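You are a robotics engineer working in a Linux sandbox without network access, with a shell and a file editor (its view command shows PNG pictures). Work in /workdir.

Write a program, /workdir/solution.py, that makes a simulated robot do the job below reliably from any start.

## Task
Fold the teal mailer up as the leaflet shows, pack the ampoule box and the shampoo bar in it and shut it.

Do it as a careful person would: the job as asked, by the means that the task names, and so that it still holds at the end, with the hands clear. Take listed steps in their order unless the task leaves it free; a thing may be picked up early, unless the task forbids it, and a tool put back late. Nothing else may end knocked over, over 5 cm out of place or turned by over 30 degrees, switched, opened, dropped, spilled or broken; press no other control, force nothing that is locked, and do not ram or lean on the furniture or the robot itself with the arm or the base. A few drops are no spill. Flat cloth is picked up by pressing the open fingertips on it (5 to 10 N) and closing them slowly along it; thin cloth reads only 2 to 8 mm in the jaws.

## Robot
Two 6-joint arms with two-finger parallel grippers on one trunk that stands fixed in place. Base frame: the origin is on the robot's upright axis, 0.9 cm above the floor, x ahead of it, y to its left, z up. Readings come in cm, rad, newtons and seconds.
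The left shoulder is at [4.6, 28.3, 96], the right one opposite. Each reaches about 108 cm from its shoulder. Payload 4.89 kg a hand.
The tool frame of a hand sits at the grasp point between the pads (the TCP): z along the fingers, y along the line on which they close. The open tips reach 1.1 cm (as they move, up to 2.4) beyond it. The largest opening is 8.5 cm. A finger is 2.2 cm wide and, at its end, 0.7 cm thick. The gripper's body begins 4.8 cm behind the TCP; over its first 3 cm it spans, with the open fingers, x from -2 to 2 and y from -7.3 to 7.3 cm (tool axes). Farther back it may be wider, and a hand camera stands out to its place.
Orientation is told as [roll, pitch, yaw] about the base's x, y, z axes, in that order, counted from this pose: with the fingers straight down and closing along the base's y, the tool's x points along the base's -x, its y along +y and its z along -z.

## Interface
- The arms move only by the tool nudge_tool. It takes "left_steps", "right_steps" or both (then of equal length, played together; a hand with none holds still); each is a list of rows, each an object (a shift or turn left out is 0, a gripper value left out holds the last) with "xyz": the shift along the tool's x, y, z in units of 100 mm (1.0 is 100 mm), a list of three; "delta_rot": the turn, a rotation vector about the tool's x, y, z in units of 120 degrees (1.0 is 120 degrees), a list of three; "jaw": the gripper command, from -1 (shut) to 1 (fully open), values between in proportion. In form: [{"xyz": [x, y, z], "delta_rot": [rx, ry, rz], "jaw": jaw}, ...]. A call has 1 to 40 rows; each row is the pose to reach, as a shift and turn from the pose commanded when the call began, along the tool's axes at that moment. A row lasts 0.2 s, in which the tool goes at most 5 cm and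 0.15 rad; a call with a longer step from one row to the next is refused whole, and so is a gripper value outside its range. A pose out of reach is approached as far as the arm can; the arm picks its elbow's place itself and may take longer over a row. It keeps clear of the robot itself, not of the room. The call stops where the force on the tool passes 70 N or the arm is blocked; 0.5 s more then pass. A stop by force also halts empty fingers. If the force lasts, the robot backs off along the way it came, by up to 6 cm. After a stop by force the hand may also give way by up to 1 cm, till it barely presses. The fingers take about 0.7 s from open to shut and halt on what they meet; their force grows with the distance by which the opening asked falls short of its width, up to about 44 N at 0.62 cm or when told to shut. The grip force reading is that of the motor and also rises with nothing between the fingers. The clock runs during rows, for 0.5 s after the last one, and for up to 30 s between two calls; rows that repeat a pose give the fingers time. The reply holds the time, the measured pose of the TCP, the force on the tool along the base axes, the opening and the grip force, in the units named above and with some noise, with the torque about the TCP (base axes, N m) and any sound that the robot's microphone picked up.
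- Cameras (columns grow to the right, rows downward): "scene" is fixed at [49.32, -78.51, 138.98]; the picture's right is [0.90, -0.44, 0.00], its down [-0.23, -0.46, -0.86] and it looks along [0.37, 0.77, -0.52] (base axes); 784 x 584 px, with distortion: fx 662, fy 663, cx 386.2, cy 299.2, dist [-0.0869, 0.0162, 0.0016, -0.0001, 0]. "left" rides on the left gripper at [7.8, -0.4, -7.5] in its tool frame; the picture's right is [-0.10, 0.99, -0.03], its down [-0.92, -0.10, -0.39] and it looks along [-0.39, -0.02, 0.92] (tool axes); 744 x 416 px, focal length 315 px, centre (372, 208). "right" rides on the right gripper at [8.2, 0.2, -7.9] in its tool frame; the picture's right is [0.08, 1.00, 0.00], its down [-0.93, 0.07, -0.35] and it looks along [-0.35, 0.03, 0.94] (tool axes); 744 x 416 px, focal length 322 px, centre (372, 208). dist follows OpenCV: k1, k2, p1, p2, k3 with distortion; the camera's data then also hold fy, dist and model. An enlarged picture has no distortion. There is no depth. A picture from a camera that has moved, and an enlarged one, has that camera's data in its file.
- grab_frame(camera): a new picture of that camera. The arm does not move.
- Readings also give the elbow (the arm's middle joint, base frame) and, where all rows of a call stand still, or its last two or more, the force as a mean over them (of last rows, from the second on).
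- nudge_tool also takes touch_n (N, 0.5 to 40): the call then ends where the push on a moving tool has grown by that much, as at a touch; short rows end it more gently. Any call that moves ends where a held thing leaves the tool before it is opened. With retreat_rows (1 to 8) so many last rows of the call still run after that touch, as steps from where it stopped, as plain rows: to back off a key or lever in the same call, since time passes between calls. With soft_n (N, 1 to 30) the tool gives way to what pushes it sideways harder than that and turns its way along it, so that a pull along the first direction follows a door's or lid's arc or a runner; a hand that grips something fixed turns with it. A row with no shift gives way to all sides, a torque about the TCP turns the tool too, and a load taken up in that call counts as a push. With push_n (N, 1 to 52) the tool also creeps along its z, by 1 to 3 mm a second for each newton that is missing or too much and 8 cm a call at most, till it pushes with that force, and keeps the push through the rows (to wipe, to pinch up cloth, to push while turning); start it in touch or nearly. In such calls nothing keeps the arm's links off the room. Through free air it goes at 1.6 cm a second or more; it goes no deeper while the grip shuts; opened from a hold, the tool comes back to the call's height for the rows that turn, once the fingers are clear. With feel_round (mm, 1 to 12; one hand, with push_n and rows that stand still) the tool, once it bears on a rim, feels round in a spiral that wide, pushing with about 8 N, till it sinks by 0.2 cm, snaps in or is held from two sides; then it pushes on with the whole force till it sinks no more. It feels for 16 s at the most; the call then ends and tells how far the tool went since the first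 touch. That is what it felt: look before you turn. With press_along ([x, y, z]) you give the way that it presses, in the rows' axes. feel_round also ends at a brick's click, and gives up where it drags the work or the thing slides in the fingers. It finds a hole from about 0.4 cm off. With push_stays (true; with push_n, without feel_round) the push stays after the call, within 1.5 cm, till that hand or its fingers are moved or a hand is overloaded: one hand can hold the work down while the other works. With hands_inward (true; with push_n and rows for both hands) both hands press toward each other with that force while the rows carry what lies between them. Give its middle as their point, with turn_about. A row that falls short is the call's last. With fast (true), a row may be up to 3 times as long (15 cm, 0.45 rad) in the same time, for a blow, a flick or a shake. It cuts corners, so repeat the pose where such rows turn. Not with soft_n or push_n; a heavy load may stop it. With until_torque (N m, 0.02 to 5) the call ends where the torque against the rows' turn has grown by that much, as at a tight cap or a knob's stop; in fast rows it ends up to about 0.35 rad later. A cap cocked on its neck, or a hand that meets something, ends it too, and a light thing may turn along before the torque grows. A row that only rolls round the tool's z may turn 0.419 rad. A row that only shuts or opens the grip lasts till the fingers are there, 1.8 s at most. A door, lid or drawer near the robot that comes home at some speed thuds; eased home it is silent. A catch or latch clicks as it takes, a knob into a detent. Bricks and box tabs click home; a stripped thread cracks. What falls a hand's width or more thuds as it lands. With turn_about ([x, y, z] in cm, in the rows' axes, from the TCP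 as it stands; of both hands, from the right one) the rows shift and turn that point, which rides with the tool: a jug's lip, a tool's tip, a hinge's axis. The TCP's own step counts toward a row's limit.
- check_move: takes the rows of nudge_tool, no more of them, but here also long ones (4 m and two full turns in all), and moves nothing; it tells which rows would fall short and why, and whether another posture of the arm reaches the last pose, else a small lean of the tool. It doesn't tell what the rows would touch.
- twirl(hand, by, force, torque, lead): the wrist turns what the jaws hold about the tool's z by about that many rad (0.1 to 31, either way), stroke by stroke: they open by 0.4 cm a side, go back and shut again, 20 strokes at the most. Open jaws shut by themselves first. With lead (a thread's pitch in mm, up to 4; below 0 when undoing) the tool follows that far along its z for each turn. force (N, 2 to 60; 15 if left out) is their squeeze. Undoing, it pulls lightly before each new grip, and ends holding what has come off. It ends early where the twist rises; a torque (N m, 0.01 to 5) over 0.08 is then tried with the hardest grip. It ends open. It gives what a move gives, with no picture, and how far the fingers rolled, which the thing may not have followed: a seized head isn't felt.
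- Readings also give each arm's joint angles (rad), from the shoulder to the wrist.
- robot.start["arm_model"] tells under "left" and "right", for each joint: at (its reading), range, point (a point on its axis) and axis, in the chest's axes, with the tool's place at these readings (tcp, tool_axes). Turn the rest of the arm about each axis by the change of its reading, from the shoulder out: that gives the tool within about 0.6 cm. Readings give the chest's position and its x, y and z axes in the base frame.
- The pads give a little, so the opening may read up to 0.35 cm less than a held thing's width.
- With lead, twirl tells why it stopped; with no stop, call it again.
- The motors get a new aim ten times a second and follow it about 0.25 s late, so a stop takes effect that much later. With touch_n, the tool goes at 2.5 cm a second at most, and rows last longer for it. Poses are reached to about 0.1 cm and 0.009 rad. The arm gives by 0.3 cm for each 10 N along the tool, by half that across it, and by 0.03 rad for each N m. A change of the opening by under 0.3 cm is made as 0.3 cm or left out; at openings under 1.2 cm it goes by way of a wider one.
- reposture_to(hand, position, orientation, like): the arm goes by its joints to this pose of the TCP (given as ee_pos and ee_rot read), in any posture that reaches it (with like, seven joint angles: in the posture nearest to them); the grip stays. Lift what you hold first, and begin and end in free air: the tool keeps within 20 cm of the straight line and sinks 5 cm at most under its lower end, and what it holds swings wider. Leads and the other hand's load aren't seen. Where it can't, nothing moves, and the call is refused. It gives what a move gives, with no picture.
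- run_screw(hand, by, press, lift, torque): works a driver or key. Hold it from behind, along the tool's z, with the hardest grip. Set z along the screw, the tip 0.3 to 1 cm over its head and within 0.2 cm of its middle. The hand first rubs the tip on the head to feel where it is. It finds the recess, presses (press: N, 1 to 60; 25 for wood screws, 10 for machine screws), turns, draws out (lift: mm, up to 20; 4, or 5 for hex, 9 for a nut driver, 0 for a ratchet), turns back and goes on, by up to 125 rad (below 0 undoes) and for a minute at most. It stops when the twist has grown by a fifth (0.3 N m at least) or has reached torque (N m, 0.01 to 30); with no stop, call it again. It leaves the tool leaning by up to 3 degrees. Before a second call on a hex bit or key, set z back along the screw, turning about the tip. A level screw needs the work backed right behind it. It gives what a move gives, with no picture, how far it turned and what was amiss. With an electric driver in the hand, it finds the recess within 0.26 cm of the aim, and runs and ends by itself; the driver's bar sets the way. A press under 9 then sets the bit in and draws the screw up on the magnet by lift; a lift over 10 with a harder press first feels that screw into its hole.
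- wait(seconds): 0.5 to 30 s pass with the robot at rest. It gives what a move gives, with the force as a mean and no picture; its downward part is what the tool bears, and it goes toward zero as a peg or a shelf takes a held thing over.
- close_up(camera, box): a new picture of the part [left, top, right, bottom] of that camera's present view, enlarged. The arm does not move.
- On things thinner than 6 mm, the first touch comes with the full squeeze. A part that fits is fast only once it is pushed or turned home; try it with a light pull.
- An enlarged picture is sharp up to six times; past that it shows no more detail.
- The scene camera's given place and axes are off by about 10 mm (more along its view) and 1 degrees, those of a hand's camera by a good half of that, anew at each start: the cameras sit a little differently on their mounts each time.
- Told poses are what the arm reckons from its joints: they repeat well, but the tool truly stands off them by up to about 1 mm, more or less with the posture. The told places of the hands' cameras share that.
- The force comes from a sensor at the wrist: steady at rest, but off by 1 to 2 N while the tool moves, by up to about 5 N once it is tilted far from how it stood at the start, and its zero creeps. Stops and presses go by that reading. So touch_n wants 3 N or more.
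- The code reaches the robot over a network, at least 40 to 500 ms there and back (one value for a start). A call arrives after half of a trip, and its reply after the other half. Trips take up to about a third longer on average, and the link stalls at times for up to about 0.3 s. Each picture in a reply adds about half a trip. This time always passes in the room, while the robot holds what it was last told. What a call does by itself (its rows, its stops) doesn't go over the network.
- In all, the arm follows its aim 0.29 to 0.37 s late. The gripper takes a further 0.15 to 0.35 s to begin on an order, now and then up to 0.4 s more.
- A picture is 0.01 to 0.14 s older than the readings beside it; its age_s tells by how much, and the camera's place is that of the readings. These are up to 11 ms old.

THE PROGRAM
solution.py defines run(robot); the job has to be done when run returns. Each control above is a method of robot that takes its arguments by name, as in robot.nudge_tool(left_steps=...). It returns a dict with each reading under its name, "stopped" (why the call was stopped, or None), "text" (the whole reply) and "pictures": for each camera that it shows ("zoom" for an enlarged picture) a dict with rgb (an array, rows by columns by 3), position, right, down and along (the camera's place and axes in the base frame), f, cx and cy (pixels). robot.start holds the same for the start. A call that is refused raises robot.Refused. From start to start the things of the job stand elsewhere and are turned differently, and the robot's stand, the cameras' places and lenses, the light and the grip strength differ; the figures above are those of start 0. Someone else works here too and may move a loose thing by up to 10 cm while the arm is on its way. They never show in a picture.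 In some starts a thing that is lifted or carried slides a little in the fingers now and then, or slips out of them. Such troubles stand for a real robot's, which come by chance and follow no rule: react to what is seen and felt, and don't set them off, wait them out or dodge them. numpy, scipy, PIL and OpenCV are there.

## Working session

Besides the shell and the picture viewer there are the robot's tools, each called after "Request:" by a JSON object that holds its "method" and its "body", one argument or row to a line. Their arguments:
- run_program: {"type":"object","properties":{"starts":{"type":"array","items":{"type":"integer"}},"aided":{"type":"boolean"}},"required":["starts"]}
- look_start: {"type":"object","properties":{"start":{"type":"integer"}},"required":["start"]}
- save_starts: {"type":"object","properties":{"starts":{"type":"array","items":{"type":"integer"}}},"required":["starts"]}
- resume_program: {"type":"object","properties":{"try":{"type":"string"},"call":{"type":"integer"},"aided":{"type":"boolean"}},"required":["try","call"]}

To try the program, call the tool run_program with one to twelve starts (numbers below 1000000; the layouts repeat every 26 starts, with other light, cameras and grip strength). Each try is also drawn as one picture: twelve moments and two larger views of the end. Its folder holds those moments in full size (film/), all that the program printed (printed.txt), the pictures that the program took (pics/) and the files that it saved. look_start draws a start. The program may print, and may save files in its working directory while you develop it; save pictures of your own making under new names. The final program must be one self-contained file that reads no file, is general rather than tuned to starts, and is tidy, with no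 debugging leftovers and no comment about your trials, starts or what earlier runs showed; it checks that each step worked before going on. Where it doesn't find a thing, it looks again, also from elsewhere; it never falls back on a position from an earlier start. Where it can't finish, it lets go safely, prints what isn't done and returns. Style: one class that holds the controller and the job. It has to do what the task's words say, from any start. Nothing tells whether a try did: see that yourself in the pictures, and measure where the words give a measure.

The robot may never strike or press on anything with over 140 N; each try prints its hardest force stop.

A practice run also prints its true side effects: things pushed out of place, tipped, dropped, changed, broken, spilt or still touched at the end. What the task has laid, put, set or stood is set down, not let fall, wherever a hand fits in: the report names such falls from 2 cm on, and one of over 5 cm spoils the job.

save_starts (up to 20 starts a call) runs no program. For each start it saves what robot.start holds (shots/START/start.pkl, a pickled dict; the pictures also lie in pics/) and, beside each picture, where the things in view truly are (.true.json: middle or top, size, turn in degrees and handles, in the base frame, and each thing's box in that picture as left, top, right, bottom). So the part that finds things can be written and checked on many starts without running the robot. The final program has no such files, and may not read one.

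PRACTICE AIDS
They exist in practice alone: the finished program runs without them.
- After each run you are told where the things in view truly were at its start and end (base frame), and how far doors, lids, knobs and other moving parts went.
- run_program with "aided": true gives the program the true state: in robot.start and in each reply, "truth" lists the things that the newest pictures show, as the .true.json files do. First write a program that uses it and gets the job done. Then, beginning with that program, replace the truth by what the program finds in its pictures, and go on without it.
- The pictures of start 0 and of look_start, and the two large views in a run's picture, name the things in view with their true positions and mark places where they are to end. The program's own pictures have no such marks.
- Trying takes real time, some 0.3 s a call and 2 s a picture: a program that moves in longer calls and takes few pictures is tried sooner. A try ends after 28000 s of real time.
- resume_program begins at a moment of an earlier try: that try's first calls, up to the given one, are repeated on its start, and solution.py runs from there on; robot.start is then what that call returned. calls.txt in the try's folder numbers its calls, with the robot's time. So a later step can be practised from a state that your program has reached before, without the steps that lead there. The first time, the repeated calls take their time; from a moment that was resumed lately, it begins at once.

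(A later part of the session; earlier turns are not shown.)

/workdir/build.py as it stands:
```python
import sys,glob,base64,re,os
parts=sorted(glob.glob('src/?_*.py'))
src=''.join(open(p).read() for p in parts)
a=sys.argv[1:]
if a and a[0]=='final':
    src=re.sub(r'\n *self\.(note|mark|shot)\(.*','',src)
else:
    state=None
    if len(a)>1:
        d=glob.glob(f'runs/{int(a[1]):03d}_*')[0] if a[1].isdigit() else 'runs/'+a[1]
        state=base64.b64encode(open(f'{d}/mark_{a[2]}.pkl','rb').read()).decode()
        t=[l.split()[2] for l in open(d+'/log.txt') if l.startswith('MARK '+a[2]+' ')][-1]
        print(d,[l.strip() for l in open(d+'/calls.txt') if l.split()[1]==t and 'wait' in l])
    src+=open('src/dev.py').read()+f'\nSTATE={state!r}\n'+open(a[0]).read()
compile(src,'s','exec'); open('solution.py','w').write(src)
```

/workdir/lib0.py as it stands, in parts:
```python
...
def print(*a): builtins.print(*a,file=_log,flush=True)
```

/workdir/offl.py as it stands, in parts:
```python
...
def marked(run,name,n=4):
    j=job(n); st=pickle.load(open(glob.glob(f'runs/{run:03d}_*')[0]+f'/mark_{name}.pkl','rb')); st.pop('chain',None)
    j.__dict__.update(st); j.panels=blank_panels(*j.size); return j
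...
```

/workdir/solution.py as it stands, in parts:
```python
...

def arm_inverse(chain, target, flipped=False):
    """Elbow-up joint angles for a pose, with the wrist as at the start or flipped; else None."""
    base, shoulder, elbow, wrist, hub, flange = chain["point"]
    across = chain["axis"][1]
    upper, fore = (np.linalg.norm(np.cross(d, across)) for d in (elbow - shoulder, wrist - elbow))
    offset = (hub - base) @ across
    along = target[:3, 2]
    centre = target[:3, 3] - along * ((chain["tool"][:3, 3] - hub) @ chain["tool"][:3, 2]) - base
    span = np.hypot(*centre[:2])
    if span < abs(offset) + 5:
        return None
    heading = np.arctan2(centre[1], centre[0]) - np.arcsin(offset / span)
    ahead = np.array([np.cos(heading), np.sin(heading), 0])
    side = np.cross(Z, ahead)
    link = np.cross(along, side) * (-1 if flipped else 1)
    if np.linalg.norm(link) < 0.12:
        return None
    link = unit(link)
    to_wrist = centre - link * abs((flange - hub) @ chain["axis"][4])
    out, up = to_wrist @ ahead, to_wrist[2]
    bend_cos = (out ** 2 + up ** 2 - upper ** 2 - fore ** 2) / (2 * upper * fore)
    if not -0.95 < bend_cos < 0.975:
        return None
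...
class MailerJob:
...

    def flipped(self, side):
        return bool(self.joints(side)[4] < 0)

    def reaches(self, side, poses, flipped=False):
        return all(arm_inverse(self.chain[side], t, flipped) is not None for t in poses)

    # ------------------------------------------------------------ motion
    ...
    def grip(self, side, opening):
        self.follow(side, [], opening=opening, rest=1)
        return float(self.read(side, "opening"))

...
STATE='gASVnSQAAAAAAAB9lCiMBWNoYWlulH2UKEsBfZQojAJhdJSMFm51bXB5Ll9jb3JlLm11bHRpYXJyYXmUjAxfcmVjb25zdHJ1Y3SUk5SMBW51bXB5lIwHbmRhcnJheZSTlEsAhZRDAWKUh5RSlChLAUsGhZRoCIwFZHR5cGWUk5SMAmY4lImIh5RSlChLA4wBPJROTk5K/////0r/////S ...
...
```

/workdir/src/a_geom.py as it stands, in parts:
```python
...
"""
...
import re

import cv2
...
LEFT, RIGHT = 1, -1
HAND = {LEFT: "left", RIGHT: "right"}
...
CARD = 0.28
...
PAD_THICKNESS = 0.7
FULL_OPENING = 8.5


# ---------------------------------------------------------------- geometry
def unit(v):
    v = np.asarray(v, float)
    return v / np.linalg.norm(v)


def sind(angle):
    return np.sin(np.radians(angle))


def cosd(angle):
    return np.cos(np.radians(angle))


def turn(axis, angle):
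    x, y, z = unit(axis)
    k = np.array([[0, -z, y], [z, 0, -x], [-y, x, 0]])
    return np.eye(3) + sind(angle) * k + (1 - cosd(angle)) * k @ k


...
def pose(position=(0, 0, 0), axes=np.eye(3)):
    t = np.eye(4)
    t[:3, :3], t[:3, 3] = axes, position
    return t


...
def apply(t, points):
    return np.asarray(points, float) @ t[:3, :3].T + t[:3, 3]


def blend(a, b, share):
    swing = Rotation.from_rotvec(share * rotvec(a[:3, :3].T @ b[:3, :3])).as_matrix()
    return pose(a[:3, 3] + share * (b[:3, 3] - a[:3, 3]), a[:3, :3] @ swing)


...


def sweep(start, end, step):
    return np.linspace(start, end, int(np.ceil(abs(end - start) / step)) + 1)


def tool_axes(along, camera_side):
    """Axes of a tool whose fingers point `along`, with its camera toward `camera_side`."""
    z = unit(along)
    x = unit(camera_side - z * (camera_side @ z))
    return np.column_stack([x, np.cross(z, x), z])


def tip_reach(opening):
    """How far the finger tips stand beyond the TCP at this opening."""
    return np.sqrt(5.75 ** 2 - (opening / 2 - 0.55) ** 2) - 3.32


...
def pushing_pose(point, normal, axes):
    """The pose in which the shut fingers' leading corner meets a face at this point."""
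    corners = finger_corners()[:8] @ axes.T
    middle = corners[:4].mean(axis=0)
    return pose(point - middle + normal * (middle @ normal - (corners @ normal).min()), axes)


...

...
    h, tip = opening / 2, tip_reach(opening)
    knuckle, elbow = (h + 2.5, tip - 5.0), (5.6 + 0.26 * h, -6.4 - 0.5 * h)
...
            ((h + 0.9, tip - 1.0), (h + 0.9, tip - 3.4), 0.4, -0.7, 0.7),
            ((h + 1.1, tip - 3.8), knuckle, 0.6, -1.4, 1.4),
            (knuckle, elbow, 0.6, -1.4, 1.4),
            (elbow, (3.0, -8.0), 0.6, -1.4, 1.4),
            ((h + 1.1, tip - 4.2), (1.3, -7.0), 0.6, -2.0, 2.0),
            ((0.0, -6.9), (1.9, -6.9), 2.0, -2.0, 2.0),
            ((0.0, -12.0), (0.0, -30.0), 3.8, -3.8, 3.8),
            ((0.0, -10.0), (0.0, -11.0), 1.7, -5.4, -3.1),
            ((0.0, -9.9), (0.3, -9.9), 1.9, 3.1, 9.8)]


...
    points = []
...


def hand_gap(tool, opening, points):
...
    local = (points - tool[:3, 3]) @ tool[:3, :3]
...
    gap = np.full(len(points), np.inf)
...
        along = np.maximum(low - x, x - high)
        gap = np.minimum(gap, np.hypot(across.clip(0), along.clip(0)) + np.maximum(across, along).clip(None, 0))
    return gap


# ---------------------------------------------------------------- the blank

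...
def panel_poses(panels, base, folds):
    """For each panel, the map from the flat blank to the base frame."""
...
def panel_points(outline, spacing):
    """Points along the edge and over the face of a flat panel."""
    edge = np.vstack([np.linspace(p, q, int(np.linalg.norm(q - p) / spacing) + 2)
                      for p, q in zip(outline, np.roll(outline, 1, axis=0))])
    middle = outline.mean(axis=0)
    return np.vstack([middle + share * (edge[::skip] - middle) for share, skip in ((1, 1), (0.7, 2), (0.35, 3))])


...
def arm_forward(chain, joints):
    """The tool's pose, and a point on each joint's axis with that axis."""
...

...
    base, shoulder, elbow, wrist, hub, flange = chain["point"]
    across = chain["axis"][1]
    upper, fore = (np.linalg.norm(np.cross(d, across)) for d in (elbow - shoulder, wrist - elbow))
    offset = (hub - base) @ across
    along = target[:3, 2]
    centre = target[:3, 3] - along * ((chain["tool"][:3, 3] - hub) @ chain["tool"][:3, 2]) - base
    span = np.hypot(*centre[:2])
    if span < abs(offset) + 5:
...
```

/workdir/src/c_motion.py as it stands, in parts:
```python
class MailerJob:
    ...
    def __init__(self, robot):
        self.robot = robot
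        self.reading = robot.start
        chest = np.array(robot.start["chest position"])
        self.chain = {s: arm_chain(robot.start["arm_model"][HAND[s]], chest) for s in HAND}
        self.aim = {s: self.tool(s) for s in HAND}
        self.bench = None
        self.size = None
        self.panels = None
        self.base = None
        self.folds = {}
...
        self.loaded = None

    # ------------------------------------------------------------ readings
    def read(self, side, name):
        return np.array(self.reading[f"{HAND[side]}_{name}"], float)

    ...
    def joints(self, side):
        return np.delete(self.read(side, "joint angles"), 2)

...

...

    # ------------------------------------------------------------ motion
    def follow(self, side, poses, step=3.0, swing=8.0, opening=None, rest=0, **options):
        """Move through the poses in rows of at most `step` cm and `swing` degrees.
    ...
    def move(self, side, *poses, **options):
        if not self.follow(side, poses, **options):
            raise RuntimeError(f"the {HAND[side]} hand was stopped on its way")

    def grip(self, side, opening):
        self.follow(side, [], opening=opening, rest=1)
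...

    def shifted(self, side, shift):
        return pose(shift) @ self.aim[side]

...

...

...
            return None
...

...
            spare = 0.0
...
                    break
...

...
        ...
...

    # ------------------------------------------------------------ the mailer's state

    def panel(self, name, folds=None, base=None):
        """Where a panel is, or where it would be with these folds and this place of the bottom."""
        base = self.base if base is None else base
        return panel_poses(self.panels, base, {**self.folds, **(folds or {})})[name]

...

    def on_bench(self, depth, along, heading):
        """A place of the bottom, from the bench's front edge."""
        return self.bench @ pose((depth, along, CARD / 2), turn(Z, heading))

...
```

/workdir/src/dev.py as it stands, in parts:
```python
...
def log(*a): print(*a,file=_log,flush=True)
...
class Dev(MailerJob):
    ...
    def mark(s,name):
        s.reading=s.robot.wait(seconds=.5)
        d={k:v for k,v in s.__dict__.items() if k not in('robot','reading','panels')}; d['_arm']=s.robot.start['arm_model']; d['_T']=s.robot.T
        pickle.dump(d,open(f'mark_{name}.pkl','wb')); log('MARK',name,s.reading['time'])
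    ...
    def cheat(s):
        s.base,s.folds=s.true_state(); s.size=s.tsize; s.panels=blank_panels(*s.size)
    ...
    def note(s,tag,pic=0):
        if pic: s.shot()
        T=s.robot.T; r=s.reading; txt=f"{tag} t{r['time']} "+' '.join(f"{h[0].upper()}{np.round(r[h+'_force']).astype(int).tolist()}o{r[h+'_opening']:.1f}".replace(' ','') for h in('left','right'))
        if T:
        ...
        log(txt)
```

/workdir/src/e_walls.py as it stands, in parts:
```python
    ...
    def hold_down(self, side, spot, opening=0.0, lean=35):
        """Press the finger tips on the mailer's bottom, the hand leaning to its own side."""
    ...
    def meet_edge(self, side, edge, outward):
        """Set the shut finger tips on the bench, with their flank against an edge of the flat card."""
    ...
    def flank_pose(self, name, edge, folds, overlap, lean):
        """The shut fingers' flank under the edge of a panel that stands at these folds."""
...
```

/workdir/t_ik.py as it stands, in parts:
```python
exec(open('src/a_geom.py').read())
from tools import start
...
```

```bash
cd /workdir && ./lg | sed 's/Rfe.9. Rbe.9.//'
```

```text
runs/028_start4
[18.2        10.8         6.62125555]
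pinned t330.7 L[-3,-5,35]o6.8 R[0,1,0]o0.0 | [66.0, 15.1, 78.0] 5/0 front~79 back~76 Lfe=93 Lbe=92 
sq t335.1 L[-2,-5,33]o6.8 R[0,1,0]o0.0 | [66.0, 15.1, 78.1] 5/1 front=91 back~76 Lfe=93 Lbe=92 
off t339.4 L[-2,-4,33]o6.8 R[0,1,0]o0.0 | [66.0, 15.1, 78.0] 5/0 front=86 back=76 Lfe=93 Lbe=92 
sq t346.4 L[-2,-4,33]o6.8 R[1,1,0]o0.0 | [66.0, 15.1, 78.0] 5/0 front~86 back~76 lid=3 Lfe=93 Lbe=92  Rw=7
off t351.6 L[-2,-3,33]o6.8 R[0,1,0]o0.0 | [66.0, 15.1, 78.0] 5/0 front=86 back=84 lid~3 Lfe=93 Lbe=92 
  NOTE 353.0 ['stopped in row 4 (left hand): the held thing left the tool; the commanded pose is now the measured one']
MARK square 356.4
pinned t368.2 L[0,0,-1]o6.4 R[-9,-4,35]o0.0 | [67.5, 25.3, 78.0] -9/0 front=86 back~84 Lfe=92 Lbe=92 Lw=-17 
down -0.06 t375.8 L[1,0,1]o0.0 R[-9,-4,35]o0.0 | [67.5, 25.3, 78.0] -9/0 front~86 back=82 Lfe=92 Lbe=92 Lw~-17 
edge 0.24 t379.8 L[-1,2,0]o0.0 R[-9,-4,35]o0.0 | [67.5, 25.3, 78.0] -9/0 front~86 back=82 Lfe=92 Lbe=92 Lw~-17 
pre t382.4 L[2,10,0]o0.0 R[-9,-4,35]o0.0 | [67.5, 25.3, 78.0] -9/0 front~86 back=82 Lfe=92 Lbe=92 Lw~-17 
lifted t385.9 L[1,3,0]o0.0 R[-8,-4,34]o0.0 | [67.5, 25.3, 78.0] -9/0 front~86 back~82 Lfe=92 Lbe=92 Lt=27 Li=15 Lw=-17 
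under t387.1 L[2,7,5]o0.0 R[-8,-4,35]o0.0 | [67.5, 25.3, 78.0] -9/0 front~86 back~82 Lfe=92 Lbe=92 Lt=30 Li=18 Lw=-17 
at [ 0.  50.   1.2 30. ] t389.3 L[2,18,18]o0.0 R[-8,-4,34]o0.0 | [67.5, 25.3, 78.0] -9/0 front~86 back~82 Lfe=92 Lbe=92 Lt=10 Li=40 Lw=-17 
at [30. 50.  2. 30.] t391.4 L[1,0,-1]o0.0 R[-8,-4,35]o0.0 | [67.5, 25.3, 78.0] -9/0 front~86 back~82 Lfe=92 Lbe=92 Lt=10 Li=20 Lw=-17 
at [60. 42.  3. 28.] t393.6 L[2,0,-1]o0.0 R[-8,-4,36]o0.0 | [67.5, 25.3, 78.0] -9/0 front~86 back~82 Lfe=92 Lbe=92 Lt=10 Li=20 Lw=-17 
at [88.  40.   3.1 20. ] t395.8 L[1,0,-1]o0.0 R[-8,-4,35]o0.0 | [67.5, 25.3, 78.0] -9/0 front=86 back~82 Lfe=92 Lbe=92 Lt~10 Li~20 Lw=-17 
MARK outer 396.8
at [93.  65.  25.   2.4  5. ] t399.2 L[0,0,-1]o0.0 R[-8,-4,35]o0.0 | [67.5, 25.3, 78.0] -9/0 front=86 back=82 Lfe=92 Lbe=92 Lt~10 Li~20 Lw=-17 
at [92.  90.  35.   2.4  0. ] t401.6 L[0,0,-1]o0.0 R[-8,-4,35]o0.0 | [67.5, 25.3, 78.0] -9/0 front=86 back=82 Lfe=92 Lbe=92 Lt~10 Li~20 Lw=-17 
at [91.  90.  55.   2.8 -3. ] t403.9 L[0,0,0]o0.0 R[-8,-4,35]o0.0 | [67.5, 25.3, 78.0] -9/0 front=86 back=82 Lfe=92 Lbe=92 Lt~10 Li~20 Lw=-17 
at [90.  90.  70.   3.8 -8. ] t406.3 L[0,0,-1]o0.0 R[-8,-4,35]o0.0 | [67.5, 25.3, 78.0] -9/0 front=86 back=82 Lfe=92 Lbe=92 Lt~10 Li~20 Lw=-17 
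at [ 90.   90.   80.    4.6 -11. ] t408.7 L[0,0,0]o0.0 R[-8,-4,35]o0.0 | [67.5, 25.3, 78.0] -9/0 front=86 back=82 Lfe=92 Lbe=92 Lt=10 Li~20 Lw=-17 
at [ 90.  90.  85.   5. -12.] t411.1 L[0,0,0]o0.0 R[-8,-4,35]o0.0 | [67.5, 25.3, 78.0] -9/0 front=86 back=82 Lfe=92 Lbe=92 Lt=10 Li~20 Lw=-17 
at [ 90.   90.   89.    5.3 -12. ] t413.4 L[0,0,0]o0.0 R[-8,-4,35]o0.0 | [67.5, 25.3, 78.0] -9/0 front=86 back=82 Lfe=92 Lbe=92 Lt=10 Li~20 Lw=-17 
at [ 90.   90.   92.    5.5 -12. ] t415.8 L[-1,0,0]o0.0 R[-8,-4,35]o0.0 | [67.5, 25.3, 78.0] -9/0 front=86 back=82 Lfe=92 Lbe=92 Lt=10 Li~20 Lw=-17 
at [ 90.   90.   95.    5.6 -12. ] t418.2 L[0,0,0]o0.0 R[-8,-3,35]o0.0 | [67.5, 25.3, 78.0] -9/0 front=86 back=82 Lfe=91 Lbe=92 Lt=10 Li~20 Lw=-17 
MARK pushed 419.5
back t420.5 L[0,0,-1]o0.0 R[-7,-4,34]o0.0 | [67.5, 25.3, 78.0] -9/0 front=86 back=82 Lfe=91 Lbe=92 Lt=10 Li~20 Lw~-17 
MARK curl 421.5
```

```bash
cd /workdir && python3 - <<'E'
p='src/a_geom.py'; s=open(p).read()
a=s.index('def hand_gap'); b=s.index('# ---------------------------------------------------------------- the blank')
s=s[:a]+'''def hand_bars(opening):
    """Half a hand as rounded bars: both ends in the tool's y and z, the radius, and the span in x."""
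    h, tip = opening / 2, tip_reach(opening)
    knuckle, elbow = (h + 2.5, tip - 5.0), (5.6 + 0.26 * h, -6.4 - 0.5 * h)
    return [((h + 0.35, tip - 0.35), (h + 0.35, tip - 3.4), 0.35, -1.1, 1.1),
            ((h + 0.9, tip - 1.0), (h + 0.9, tip - 3.4), 0.4, -0.7, 0.7),
            ((h + 1.1, tip - 3.8), knuckle, 0.6, -1.4, 1.4),
            (knuckle, elbow, 0.6, -1.4, 1.4),
            (elbow, (3.0, -8.0), 0.6, -1.4, 1.4),
            ((h + 1.1, tip - 4.2), (1.3, -7.0), 0.6, -2.0, 2.0),
            ((0.0, -6.9), (1.9, -6.9), 2.0, -2.0, 2.0),
            ((0.0, -12.0), (0.0, -30.0), 3.8, -3.8, 3.8),
            ((0.0, -10.0), (0.0, -11.0), 1.7, -5.4, -3.1),
            ((0.0, -9.9), (0.3, -9.9), 1.9, 3.1, 9.8)]


def hand_points(tool, opening):
    """Points on the outside of a hand."""
    rim = np.c_[cosd(np.arange(0, 360, 45)), sind(np.arange(0, 360, 45))]
    points = []
    for start, end, radius, low, high in hand_bars(opening):
        spine = np.linspace(start, end, 2 + int(abs(end[1] - start[1]) / 4))
        flat = (spine[:, None] + radius * rim).reshape(-1, 2)
        points += [np.c_[np.full(len(flat), x), flat * (mirror, 1)] for x in (low, high) for mirror in (1, -1)]
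    return apply(tool, np.vstack(points))


def hand_gap(tool, opening, points):
    """The distance of each point from a hand."""
    local = (points - tool[:3, 3]) @ tool[:3, :3]
    x, y, z = local[:, 0], np.abs(local[:, 1]), local[:, 2]
    gap = np.full(len(points), np.inf)
    for (y0, z0), (y1, z1), radius, low, high in hand_bars(opening):
        dy, dz = y1 - y0, z1 - z0
        share = np.clip(((y - y0) * dy + (z - z0) * dz) / (dy * dy + dz * dz), 0, 1)
        across = np.hypot(y - y0 - share * dy, z - z0 - share * dz) - radius
        along = np.maximum(low - x, x - high)
        gap = np.minimum(gap, np.hypot(across.clip(0), along.clip(0)) + np.maximum(across, along).clip(None, 0))
    return gap


'''+s[b:]
s=s.replace('def arm_inverse(chain, target, flipped=False):\n    """Elbow-up joint angles for a pose, with the wrist as at the start or flipped; else None."""','def arm_inverse(chain, target):\n    """Joint angles for a pose, with the elbow and the wrist as at the start; else None."""')
s=s.replace(" * (-1 if flipped else 1)","")
s=s.replace("import re\n","import itertools\nimport re\n")
open(p,'w').write(s)
p='src/c_motion.py'; s=open(p).read()
a=s.index('    def travel('); b=s.index("    # ------------------------------------------------------------ the mailer's state")
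s=s[:a]+'''    def obstacles(self, side):
        """Points on all that this hand has to keep clear of."""
        other = hand_points(self.aim[-side], self.opening(-side))
        return np.vstack([other, self.card_points(), *self.clutter.values()])

    def clearance(self, tool, opening, points):
        near = points[np.linalg.norm(points - apply(tool, -12 * Z), axis=1) < 25]
        above_bench = hand_points(tool, opening)[:, 2].min() - self.bench[2, 3]
        return min(above_bench, hand_gap(tool, opening, near).min(initial=9.0))

    def swing_path(self, side, start, goal):
        """Poses on a straight line, turning the way that the joints' ranges allow."""
        chain = self.chain[side]
        first, last = arm_inverse(chain, start), arm_inverse(chain, goal)
        if first is None or last is None:
            return None
        count = int(max(np.abs(last - first).max() / 0.2, np.linalg.norm((goal - start)[:3, 3]) / 3)) + 2
        path = [pose(blend(start, goal, share)[:3, 3], arm_forward(chain, first + share * (last - first))[0][:3, :3])
                for share in np.linspace(0, 1, count)[1:-1]]
        return path + [goal] if self.reaches(side, path) else None

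    def ways_out(self, side, end, opening, points):
        """Free poses that a straight move links with this one, each with the room left on that move."""
        own = self.clearance(end, opening, points)
        ways = [(end, 0.0)]
        for way in (Z, -end[:3, 2], unit(side * self.base[:3, 1] + 0.3 * Z), unit(Z - self.base[:3, 0])):
            spare = 0.0
            for distance in range(2, 29, 2):
                place = pose(distance * way) @ end
                if not self.reaches(side, [place]):
                    break
                room = self.clearance(place, opening, points)
                spare = min(spare, room - min(own - 0.3, ROOM))
                if distance % 6 == 4 and room > min(own, ROOM):
                    ways.append((place, spare))
        return own, ways

    def travel(self, side, goal, opening=None):
        """Go through free air by the shortest way that keeps clear of things."""
        start, points = self.tool(side), self.obstacles(side)
        before = self.opening(side)
        after = before if opening is None else opening
        (room_first, firsts), (room_last, lasts) = (self.ways_out(side, start, before, points),
                                                    self.ways_out(side, goal, after, points))
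        routes = sorted(itertools.product(firsts, lasts),
                        key=lambda route: path_length([start, route[0][0], route[1][0], goal]))
        best, best_spare = None, -np.inf
        for (first, spare_first), (last, spare_last) in routes:
            spare = min(spare_first, spare_last)
            path = self.swing_path(side, first, last) if spare > best_spare else None
            for tool in path or []:
                wanted = min(ROOM, room_first - 0.3 + 0.3 * path_length([start, tool]),
                             room_last - 0.3 + 0.3 * path_length([tool, goal]))
                spare = min(spare, self.clearance(tool, after, points) - wanted)
                if spare <= best_spare:
                    break
            if path and spare > best_spare:
                best, best_spare = (first, path), spare
            if best_spare >= 0:
                break
        if best is None or best_spare < -ROOM:
            raise RuntimeError(f"the {HAND[side]} hand has no free way to {np.round(goal[:3, 3])}")
        self.note("travel %.1f %.0f" % (best_spare, path_length([start, best[0], *best[1], goal]))) if best_spare < 0 else 0
        self.aim[side] = start
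        if best[0] is not start:
            self.move(side, best[0], step=4.0)
        self.move(side, *best[1], goal, step=4.5, swing=8.4, opening=opening)

'''+s[b:]
s=s.replace('''    def flipped(self, side):
        return bool(self.joints(side)[4] < 0)

    def reaches(self, side, poses, flipped=False):
        return all(arm_inverse(self.chain[side], t, flipped) is not None for t in poses)
''','''    def opening(self, side):
        return float(np.clip(self.read(side, "opening"), 0, FULL_OPENING))

    def reaches(self, side, poses):
        return all(arm_inverse(self.chain[side], t) is not None for t in poses)
''').replace('''        return float(self.read(side, "opening"))''','''        return self.opening(side)''').replace("        self.loaded = None\n","        self.clutter = {}\n        self.loaded = None\n")
s=s.replace('''    def on_bench(''','''    def card_points(self, folds=None, base=None, without=()):
        poses = panel_poses(self.panels, self.base if base is None else base, {**self.folds, **(folds or {})})
        return np.vstack([apply(poses[name], panel_points(outline, 0.9))
                          for name, (*_, outline) in self.panels.items() if name not in without])

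    def on_bench(''')
open(p,'w').write(s)
p='src/a_geom.py'; s=open(p).read()
s=s.replace('''def sweep(start''','''def path_length(poses):
    """The length of a way, with ten cm for each radian of turn."""
    return sum(np.linalg.norm((b - a)[:3, 3]) + 7 * np.linalg.norm((b - a)[:3, :3]) for a, b in zip(poses, poses[1:]))


def sweep(start''')
open(p,'w').write(s)
E
cat > t2.py <<'E'
from offl import *
import time
j=marked(28,'square'); L,W,H=j.size; s=RIGHT
j.tool=lambda s:j.aim[s]; j.opening=lambda s:0.; j.note=print
def mv(side,*p,**k):
    print('move',[np.round(apply(np.linalg.inv(j.base),q[:3,3])).tolist() for q in p]); j.aim[side]=p[-1]
j.move=mv; j.follow=lambda *a,**k:True
t=time.time(); j.hold_down(RIGHT,(-.4,-(L/2-3.6)),0,8); print(time.time()-t, len(j.obstacles(s)))
E
python3 t2.py
```

```text
Traceback (most recent call last):
  File "/workdir/t2.py", line 8, in <module>
    t=time.time(); j.hold_down(RIGHT,(-.4,-(L/2-3.6)),0,8); print(time.time()-t, len(j.obstacles(s)))
                   ~~~~~~~~~~~^^^^^^^^^^^^^^^^^^^^^^^^^^^^
  File "<string>", line 452, in hold_down
  File "<string>", line 395, in travel
  File "<string>", line 385, in ways_out
NameError: name 'ROOM' is not defined
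```

```bash
cd /workdir && python3 - <<'E'
p='src/a_geom.py'; s=open(p).read()
s=s.replace("FULL_OPENING = 8.5\n","FULL_OPENING = 8.5\nROOM = 2.0\n"); open(p,'w').write(s)
p='src/c_motion.py'; s=open(p).read()
s=s.replace('''        self.move(side, *best[1], goal, step=4.5, swing=8.4, opening=opening)
''','''        pause = [best[0]] * (5 if abs(after - before) > 1 else 0)
        self.move(side, *pause, *best[1], goal, step=4.5, swing=8.4, opening=opening)
'''); open(p,'w').write(s)
E
python3 t2.py
cat > x4.py <<'E'
def run(robot):
    j=Dev(robot,STATE); Dev.locate=Dev.cheat; j.cheat(); L,W,H=j.size; log(j.size)
    s=LEFT
    j.hold_down(-s,(-.4,-s*(L/2-3.6)),0,8); j.note('pinned'); j.cheat()
    inner,outer,top=('inner',s),('outer',s),('top',s)
    e=np.array([-.4,s*(L/2+2*H+.38),0]); out=s*j.base[:3,1]
    j.meet_edge(s,apply(j.base,e),out); st=j.aim[s].copy(); j.st=st
    j.mark('edge')
    P=dict(push_n=12,press_along=[-1,0,0],push_stays=True)
    j.move(s,j.shifted(s,-out*.3),step=.3); j.follow(s,[],rest=4,**P)
    def nt(t):
        d=(j.tool(s)-st)[:3,3]; j.note('%s in %.2f up %.2f F %s'%(t,-d@out,d[2],j.read(s,'force')))
    nt('pre'); R=H+.1
    a0=0
    for a in (15,30,40,50,60,70):
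        j.follow(s,[j.shifted(s,R*((sind(x)-sind(a0))*Z+(cosd(x)-cosd(a0))*out)) for x in sweep(a0,a,4)[1:]],**P); a0=a; nt('a%d'%a)
        j.robot.close_up(camera='left',box=[290,190,450,320])
    j.mark('curl')
E
python3 build.py x4.py 28 square
```

```text
move [[9.0, -20.0, 19.0], [9.0, -20.0, 19.0], [8.0, -19.0, 19.0], [7.0, -19.0, 18.0], [7.0, -19.0, 18.0], [6.0, -18.0, 18.0], [5.0, -18.0, 17.0], [5.0, -18.0, 17.0], [4.0, -17.0, 17.0], [3.0, -17.0, 16.0], [2.0, -17.0, 16.0], [2.0, -16.0, 16.0], [1.0, -16.0, 15.0], [0.0, -16.0, 15.0], [-0.0, -15.0, 15.0], [-0.0, -6.0, 12.0]]
move [[-0.0, -6.0, 3.0]]
0.23465800285339355 2196
runs/028_start4 ['157 356.4 s wait']
```

Request:
{"method": "resume_program", "body": {
  "try": "028_start4",
  "call": 157,
  "aided": true
}}

```text
start 4: the program ran to its end; ended at 397 s after 24 calls; force stops 0; side effects: order box is still touched; order box left inner is still touched; picture: runs/029_start4/film.png
truly, at the start (base frame, cm): teal mailer middle [74.2, 13.7, 78.0], turned -92.0 degrees; ampoule box middle [93.2, -12.1, 79.6], turned -48.0 degrees; teal mailer inside top [74.6, 13.6, 78.1], turned -92.0 degrees; shampoo bar middle [78.0, -14.4, 79.6], turned -22.0 degrees; teal mailer left front ear middle [66.1, 25.2, 78.0], turned to -0.0 degrees (shut 90.0, open 0.0); teal mailer left wall top middle [74.9, 29.8, 78.0], turned to 0.0 degrees (shut 90.0, open 0.0); teal mailer left inner wall middle [75.1, 33.4, 78.0], turned to 0.0 degrees (shut 90.0, open 0.0); teal mailer left outer wall middle [74.7, 26.1, 78.0], turned to -0.0 degrees (shut 90.0, open 0.0); teal mailer front wall middle [65.5, 14.0, 78.0], turned to 0.0 degrees (shut 90.0, open 0.0); teal mailer left back ear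 middle [83.3, 24.5, 78.0], turned to 0.0 degrees (shut 90.0, open 0.0); teal mailer back wall middle [82.9, 13.3, 78.0], turned to -0.0 degrees (shut 90.0, open 0.0); teal mailer left lid wing middle [91.9, 23.3, 78.0], turned to 0.0 degrees (shut 90.0, open 0.0); teal mailer right front ear middle [65.1, 2.8, 78.0], turned to -0.0 degrees (shut 90.0, open 0.0); teal mailer right outer wall middle [73.7, 1.2, 78.0], turned to -0.0 degrees (shut 90.0, open 0.0); teal mailer lid middle [91.5, 12.9, 78.0], turned to -0.0 degrees (shut 90.0, open 0.0); teal mailer right back ear middle [82.3, 2.1, 78.0], turned to 0.0 degrees (shut 90.0, open 0.0)
truly, at the end (base frame, cm): teal mailer middle [66.1, 15.1, 78.0], turned -85.0 degrees; ampoule box middle [93.2, -12.1, 79.6], turned -48.0 degrees; teal mailer inside top [66.5, 15.2, 78.1], turned -85.0 degrees; shampoo bar middle [78.0, -14.4, 79.6], turned -22.0 degrees; teal mailer right front ear middle [63.7, 6.1, 81.3], turned to 91.6 degrees (shut 90.0, open 0.0); teal mailer left inner wall middle [64.6, 31.8, 82.0], turned to 64.6 degrees (shut 90.0, open 0.0); teal mailer right back ear middle [70.2, 6.8, 81.4], turned to 92.7 degrees (shut 90.0, open 0.0); teal mailer right outer wall middle [67.2, 2.7, 78.0], turned to 0.0 degrees (shut 90.0, open 0.0); teal mailer front wall middle [60.5, 14.6, 81.3], turned to 86.4 degrees (shut 90.0, open 0.0); teal mailer left wall top middle [64.6, 31.2, 78.6], turned to 16.1 degrees (shut 90.0, open 0.0); teal mailer back wall middle [71.8, 15.7, 81.3], turned to 83.9 degrees (shut 90.0, open 0.0); teal mailer left outer wall middle [65.0, 27.6, 78.2], turned to 4.3 degrees (shut 90.0, open 0.0); teal mailer right wall top middle [67.6, -0.9, 78.0], turned to 0.9 degrees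 (shut 90.0, open 0.0); teal mailer left lid wing middle [71.7, 26.1, 89.8], turned to 0.0 degrees (shut 90.0, open 0.0); teal mailer left front ear middle [62.1, 23.5, 81.3], turned to 92.7 degrees (shut 90.0, open 0.0); teal mailer left back ear middle [68.7, 24.1, 81.4], turned to 92.2 degrees (shut 90.0, open 0.0)
truly, parts that move: teal mailer left front ear turns from 90 (shut) to 0 (open) degrees: -0 at the start, -0 to 92.7 on the way, 92.7 at the end; teal mailer left wall top turns from 90 (shut) to 0 (open) degrees: 0 at the start, 0 to 16.5 on the way, 16.1 at the end; teal mailer left inner wall turns from 90 (shut) to 0 (open) degrees: 0 at the start, 0 to 64.6 on the way, 64.6 at the end; teal mailer left outer wall turns from 90 (shut) to 0 (open) degrees: -0 at the start, -0.1 to 4.3 on the way, 4.3 at the end; teal mailer front wall turns from 90 (shut) to 0 (open) degrees: 0 at the start, 0 to 91.1 on the way, 86.4 at the end; teal mailer left back ear turns from 90 (shut) to 0 (open) degrees: 0 at the start, 0 to 92.2 on the way, 92.2 at the end; teal mailer back wall turns from 90 (shut) to 0 (open) degrees: -0 at the start, -0 to 83.9 on the way, 83.9 at the end; teal mailer left lid wing turns from 90 (shut) to 0 (open) degrees: 0 at the start, 0 to 0 on the way, 0 at the end
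```

```bash
cd /workdir && ./lg | sed 's/Rfe.9. Rbe.9.//'; ./zm 3 420 6
```

```text
runs/029_start4
[18.2        10.8         6.62125555]
pinned t369.5 L[1,0,0]o6.4 R[-8,-4,35]o0.0 | [66.0, 15.1, 78.0] 5/0 front=86 back=84 Lfe=93 Lbe=92 
down -0.10 t379.2 L[0,0,1]o0.0 R[-8,-4,35]o0.0 | [66.1, 15.1, 78.0] 5/0 front=86 back=84 Lfe~93 Lbe~92 
edge 0.22 t383.0 L[0,3,0]o0.0 R[-8,-4,35]o0.0 | [66.1, 15.1, 78.0] 5/0 front=86 back=84 Lfe~93 Lbe~92 
MARK edge 384.1
pre in 0.02 up 0.08 F [ 0.  12.7 -0.7] t386.9 L[0,13,-1]o0.0 R[-7,-4,35]o0.0 | [66.1, 15.1, 78.0] 5/0 front=86 back=84 Lfe~93 Lbe~92 
a15 in 0.27 up 1.82 F [ 0.  10.   0.4] t388.4 L[0,10,0]o0.0 R[-7,-4,35]o0.0 | [66.1, 15.1, 78.0] 5/0 front=86 back=84 Lfe~93 Lbe~92 Lt=8 Li=8 
a30 in 0.90 up 3.44 F [-1.3  6.2  0.1] t390.1 L[-1,6,0]o0.0 R[-7,-4,34]o0.0 | [66.1, 15.1, 78.0] 5/0 front=86 back=84 Lfe~93 Lbe~92 Lt=16 Li=15 
a40 in 1.56 up 4.41 F [0. 6. 2.] t391.6 L[0,6,2]o0.0 R[-7,-4,35]o0.0 | [66.1, 15.1, 78.0] 5/0 front=86 back=84 Lfe~93 Lbe~92 Lt=16 Li=26 
a50 in 2.45 up 5.19 F [0.6 2.4 0.4] t393.1 L[1,2,0]o0.0 R[-6,-3,35]o0.0 | [66.1, 15.1, 78.0] 5/0 front=86 back=84 Lfe~93 Lbe~92 Lt=16 Li=35 
a60 in 3.60 up 5.87 F [0.5 1.8 0.2] t394.6 L[0,2,0]o0.0 R[-6,-4,34]o0.0 | [66.1, 15.1, 78.0] 5/0 front=86 back=84 Lfe=93 Lbe~92 Lt=16 Li=47 
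a70 in 4.85 up 6.37 F [ 0.6  0.8 -0.4] t396.1 L[1,1,0]o0.0 R[-6,-4,35]o0.0 | [66.1, 15.1, 78.0] 5/0 front=86 back=84 Lfe=93 Lbe=92 Lo=4 Lt=16 Li=56 
MARK curl 397.3
```

View /workdir/view/m.png

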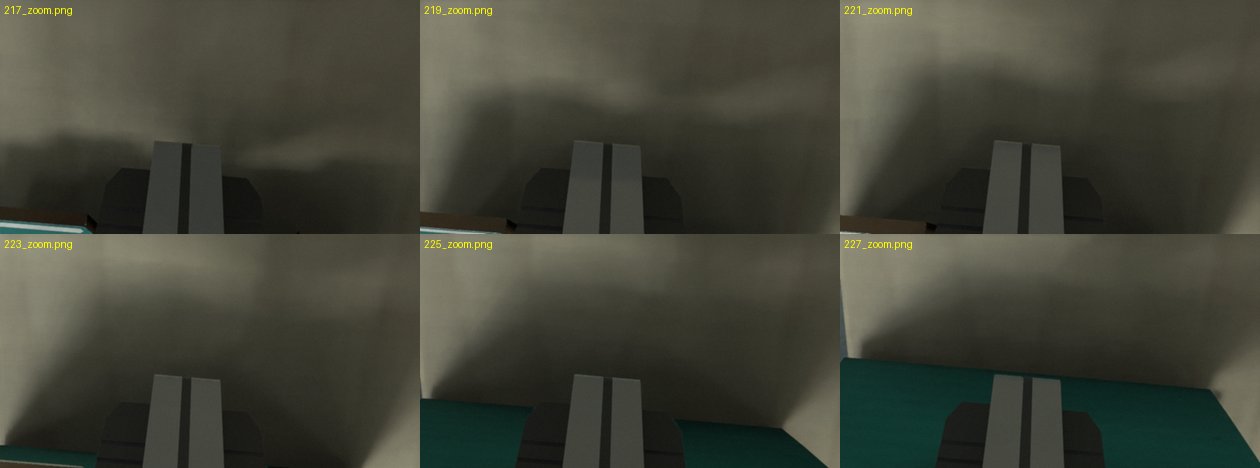

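```bash
cd /workdir && cat > x4.py <<'E'
def run(robot):
    j=Dev(robot,STATE); Dev.locate=Dev.cheat; j.cheat(); L,W,H=j.size; log(j.size)
    s=LEFT
    inner,outer,top=('inner',s),('outer',s),('top',s)
    e=np.array([-.4,s*(L/2+2*H+.38),0]); out=s*j.base[:3,1]
    P=dict(push_n=12,press_along=[-1,0,0])
    j.move(s,j.shifted(s,-out*.3),step=.3); j.follow(s,[],rest=4,**P); R=H+.1
    j.follow(s,[j.shifted(s,R*(sind(x)*Z+(cosd(x)-1)*out)) for x in sweep(0,58,3)],**P); j.note('lifted')
    key=np.array([(0,58,.1,0),(3,60,.6,15),(12,58,1.4,25),(35,55,2.4,25),(60,50,3,22),(88,48,3.1,15)])
    at=lambda k:j.flank_pose(inner,e,{outer:k[0],top:k[1]/2,inner:k[1]/2},k[2],k[3])
    log(np.round((j.aim[s]-at(key[0]))[:3,3]@j.base[:3,:3],2))
    for a,b in zip(key,key[1:]):
        j.move(s,*[at(a+(b-a)*u) for u in np.linspace(0,1,4)[2 if a[0]==0 else 0:]],step=1.5,rest=1); j.note('at %s'%b)
    j.mark('outer')
    def at(k):
        place=j.panel(inner,{outer:k[0],top:k[1],inner:k[2]},np.eye(4))
        return j.base@pushing_pose(apply(place,(-.4,s*(L/2+H+.68+k[3]),-CARD/2)),-place[:3,2],tool_axes(-cosd(k[4])*Z-sind(k[4])*s*Y,s*Y))
    key=np.array([(92,30,25,2.7,13),(93,65,25,2.4,5),(92,90,35,2.4,0),(91,90,55,2.8,-3),(90,90,70,3.8,-8),(90,90,80,4.6,-11),(90,90,85,5,-12),(90,90,89,5.3,-12),(90,90,92,5.5,-12),(90,90,95,5.6,-12)])
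    for a,b in zip(key,key[1:]):
        j.move(s,*[at(a+(b-a)*u) for u in np.linspace(0,1,6)],step=1.5,rest=2); j.note('at %s'%b)
        if np.linalg.norm(j.read(s,'force'))>45: break
    j.robot.grab_frame(camera='left');j.robot.grab_frame(camera='right')
    j.mark('pushed')
    j.move(s,j.shifted(s,-1.5*out)); j.note('back')
    j.mark('curl')
E
python3 build.py x4.py 29 edge
```

```text
runs/029_start4 ['166 384.1 s wait']
```

Request:
{"method": "resume_program", "body": {
  "try": "029_start4",
  "call": 166,
  "aided": true
}}

```text
start 4: the program ran to its end; ended at 427 s after 23 calls; force stops 0; side effects: order box is still touched; order box left inner is still touched; picture: runs/030_start4/film.png
truly, at the start (base frame, cm): teal mailer middle [74.2, 13.7, 78.0], turned -92.0 degrees; ampoule box middle [93.2, -12.1, 79.6], turned -48.0 degrees; teal mailer inside top [74.6, 13.6, 78.1], turned -92.0 degrees; shampoo bar middle [78.0, -14.4, 79.6], turned -22.0 degrees; teal mailer left front ear middle [66.1, 25.2, 78.0], turned to -0.0 degrees (shut 90.0, open 0.0); teal mailer left wall top middle [74.9, 29.8, 78.0], turned to 0.0 degrees (shut 90.0, open 0.0); teal mailer left inner wall middle [75.1, 33.4, 78.0], turned to 0.0 degrees (shut 90.0, open 0.0); teal mailer left outer wall middle [74.7, 26.1, 78.0], turned to -0.0 degrees (shut 90.0, open 0.0); teal mailer front wall middle [65.5, 14.0, 78.0], turned to 0.0 degrees (shut 90.0, open 0.0); teal mailer left back ear middle [83.3, 24.5, 78.0], turned to 0.0 degrees (shut 90.0, open 0.0); teal mailer back wall middle [82.9, 13.3, 78.0], turned to -0.0 degrees (shut 90.0, open 0.0); teal mailer left lid wing middle [91.9, 23.3, 78.0], turned to 0.0 degrees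 (shut 90.0, open 0.0); teal mailer right front ear middle [65.1, 2.8, 78.0], turned to -0.0 degrees (shut 90.0, open 0.0); teal mailer right outer wall middle [73.7, 1.2, 78.0], turned to -0.0 degrees (shut 90.0, open 0.0); teal mailer lid middle [91.5, 12.9, 78.0], turned to -0.0 degrees (shut 90.0, open 0.0); teal mailer right back ear middle [82.3, 2.1, 78.0], turned to 0.0 degrees (shut 90.0, open 0.0)
truly, at the end (base frame, cm): teal mailer middle [66.1, 15.4, 78.0], turned -85.0 degrees; ampoule box middle [93.2, -12.1, 79.6], turned -48.0 degrees; shampoo bar middle [78.0, -14.4, 79.6], turned -22.0 degrees; teal mailer left inner wall middle [65.4, 22.9, 81.5], turned to 71.1 degrees (shut 90.0, open 0.0); teal mailer right front ear middle [63.8, 6.4, 81.3], turned to 91.5 degrees (shut 90.0, open 0.0); teal mailer left outer wall middle [65.3, 24.5, 81.3], turned to 89.1 degrees (shut 90.0, open 0.0); teal mailer left front ear middle [62.1, 23.9, 81.3], turned to 89.4 degrees (shut 90.0, open 0.0); teal mailer right back ear middle [70.2, 7.0, 81.3], turned to 92.6 degrees (shut 90.0, open 0.0); teal mailer left wall top middle [65.3, 24.2, 84.6], turned to 92.4 degrees (shut 90.0, open 0.0); teal mailer left back ear middle [68.6, 24.5, 81.3], turned to 89.4 degrees (shut 90.0, open 0.0); teal mailer right outer wall middle [67.3, 3.0, 78.0], turned to 0.0 degrees (shut 90.0, open 0.0); teal mailer front wall middle [60.6, 14.9, 81.3], turned to 86.4 degrees (shut 90.0, open 0.0); teal mailer back wall middle [71.8, 15.9, 81.3], turned to 85.4 degrees (shut 90.0, open 0.0); teal mailer right wall top middle [67.6, -0.7, 78.0], turned to 0.9 degrees (shut 90.0, open 0.0); teal mailer left lid wing middle [71.4, 26.4, 89.8], turned to 0.0 degrees (shut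 90.0, open 0.0); teal mailer lid middle [72.4, 16.0, 89.9], turned to 1.3 degrees (shut 90.0, open 0.0)
truly, parts that move: teal mailer left front ear turns from 90 (shut) to 0 (open) degrees: -0 at the start, -0 to 92.7 on the way, 89.4 at the end; teal mailer left wall top turns from 90 (shut) to 0 (open) degrees: 0 at the start, 0 to 96.4 on the way, 92.4 at the end; teal mailer left inner wall turns from 90 (shut) to 0 (open) degrees: 0 at the start, 0 to 71.1 on the way, 71.1 at the end; teal mailer left outer wall turns from 90 (shut) to 0 (open) degrees: -0 at the start, -0 to 89.1 on the way, 89.1 at the end; teal mailer front wall turns from 90 (shut) to 0 (open) degrees: 0 at the start, 0 to 86.5 on the way, 86.4 at the end; teal mailer left back ear turns from 90 (shut) to 0 (open) degrees: 0 at the start, 0 to 92.2 on the way, 89.4 at the end; teal mailer back wall turns from 90 (shut) to 0 (open) degrees: -0 at the start, -0 to 85.4 on the way, 85.4 at the end; teal mailer left lid wing turns from 90 (shut) to 0 (open) degrees: 0 at the start, 0 to 0 on the way, 0 at the end
```

```bash
cd /workdir && ./lg | sed 's/Rfe.9. Rbe.9.//'
```

```text
runs/030_start4
[18.2        10.8         6.62125555]
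lifted t391.8 L[0,3,1]o0.0 R[-7,-4,35]o0.0 | [66.1, 15.1, 78.0] 5/0 front=86 back=84 Lfe~93 Lbe~92 Lt=35 Li=21 
[0.08 0.27 0.12]
at [ 3.  60.   0.6 15. ] t393.4 L[1,1,0]o0.0 R[-6,-4,35]o0.0 | [66.1, 15.1, 78.0] 5/0 front=86 back=84 Lfe~93 Lbe~92 Lo=8 Lt=35 Li=19 
at [12.  58.   1.4 25. ] t395.2 L[0,2,-1]o0.0 R[-7,-4,35]o0.0 | [66.1, 15.1, 78.0] 5/0 front=86 back=84 Lfe=93 Lbe~92 Lo=14 Lt=37 Li=19 
at [35.  55.   2.4 25. ] t396.9 L[1,2,0]o0.0 R[-7,-4,35]o0.0 | [66.1, 15.1, 78.0] 5/0 front=86 back=84 Lfe=93 Lbe=92 Lo=28 Lt=48 Li=20 
at [60. 50.  3. 22.] t398.7 L[1,2,0]o0.0 R[-6,-3,35]o0.0 | [66.1, 15.1, 78.0] 5/0 front=86 back=84 Lfe=93 Lbe=92 Lo=47 Lt=54 Li=19 
at [88.  48.   3.1 15. ] t401.1 L[0,1,0]o0.0 R[-6,-4,35]o0.0 | [66.1, 15.1, 78.0] 5/0 front=86 back=84 Lfe=93 Lbe=92 Lo=74 Lt=54 Li=18 
MARK outer 402.1
at [93.  65.  25.   2.4  5. ] t404.5 L[1,0,2]o0.0 R[-6,-4,35]o0.0 | [66.1, 15.1, 78.0] 5/0 front=86 back=84 Lfe=93 Lbe=92 Lo=85 Lt=75 Li=18 
at [92.  90.  35.   2.4  0. ] t406.9 L[1,-1,6]o0.0 R[-5,-3,34]o0.0 | [66.1, 15.1, 78.0] 5/0 front=86 back=84 Lfe=93 Lbe=90 Lo=85 Lt=76 Li=42 
at [91.  90.  55.   2.8 -3. ] t409.2 L[1,-1,3]o0.0 R[-5,-3,34]o0.0 | [66.1, 15.1, 78.0] 5/0 front=86 back=85 Lfe=90 Lbe=89 Lo=88 Lt=88 Li=50 
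at [90.  90.  70.   3.8 -8. ] t411.6 L[2,-2,1]o0.0 R[-6,-3,35]o0.0 | [66.1, 15.1, 78.0] 5/0 front=86 back=85 Lfe=89 Lbe=89 Lo=89 Lt=96 Li=60 
at [ 90.   90.   80.    4.6 -11. ] t414.2 L[0,-7,8]o0.0 R[-5,-2,34]o0.0 | [66.1, 15.2, 78.0] 5/0 front=86 back=85 Lfe=89 Lbe=89 Lo=89 Lt=96 Li=66 
at [ 90.  90.  85.   5. -12.] t416.6 L[-2,-15,14]o0.0 R[-4,-2,34]o0.0 | [66.1, 15.2, 78.0] 5/0 front=86 back=85 Lfe=89 Lbe=89 Lo=89 Lt=96 Li=66 
at [ 90.   90.   89.    5.3 -12. ] t419.0 L[0,-22,23]o0.0 R[-4,-1,34]o0.0 | [66.1, 15.2, 78.0] 5/0 front=86 back=85 Lfe=89 Lbe=89 Lo=89 Lt=96 Li=67 
at [ 90.   90.   92.    5.5 -12. ] t421.3 L[-2,-24,25]o0.0 R[-3,1,33]o0.0 | [66.1, 15.3, 78.0] 5/0 front=86 back=85 Lfe=89 Lbe=89 Lo=89 Lt=95 Li=68 
at [ 90.   90.   95.    5.6 -12. ] t423.7 L[-2,-29,30]o0.0 R[-4,4,34]o0.0 | [66.1, 15.4, 78.0] 5/0 front=86 back=85 Lfe=89 Lbe=89 Lo=89 Lt=94 Li=69 
MARK pushed 425.0
back t426.0 L[1,-2,6]o0.0 R[-7,2,36]o0.0 | [66.1, 15.4, 78.0] 5/0 front=86 back=85 Lfe=89 Lbe=89 Lo=89 Lt=92 Li=71 
MARK curl 427.1
```

```bash
cd /workdir && cat > x4.py <<'E'
def run(robot):
    j=Dev(robot,STATE); Dev.locate=Dev.cheat; j.tsize[2]=6.7; j.cheat(); L,W,H=j.size; log(j.size)
    s=LEFT
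    inner,outer,top=('inner',s),('outer',s),('top',s); out=s*j.base[:3,1]
    def at(k):
        place=j.panel(inner,{outer:k[0],top:k[1],inner:k[2]},np.eye(4))
        return j.base@pushing_pose(apply(place,(-.4,s*(L/2+H+.68+k[3]),-CARD/2)),-place[:3,2],tool_axes(-cosd(k[4])*Z-sind(k[4])*s*Y,s*Y))
    key=np.array([(92,30,25,2.9,13),(97,60,25,2.9,5),(95,85,35,2.9,0),(91,90,50,3.6,-3),(90,85,65,4.8,-8),(90,75,85,4.8,-11),(90,66,104,4.8,-12),(90,64,112,4.8,-12),(90,64,117,4.8,-12),(90,80,101,4.8,-12),(90,90,91,5,-12),(90,90,91,5.4,-12)])
    for a,b in zip(key,key[1:]):
        j.move(s,*[at(a+(b-a)*u) for u in np.linspace(0,1,5)],step=1.5,rest=2); j.note('at %s'%b)
        if np.linalg.norm(j.read(s,'force'))>45: break
    j.mark('pushed')
    j.move(s,j.shifted(s,-1.5*out)); j.note('back')
    j.mark('curl')
E
python3 build.py x4.py 30 outer
```

```text
runs/030_start4 ['175 402.1 s wait']
```

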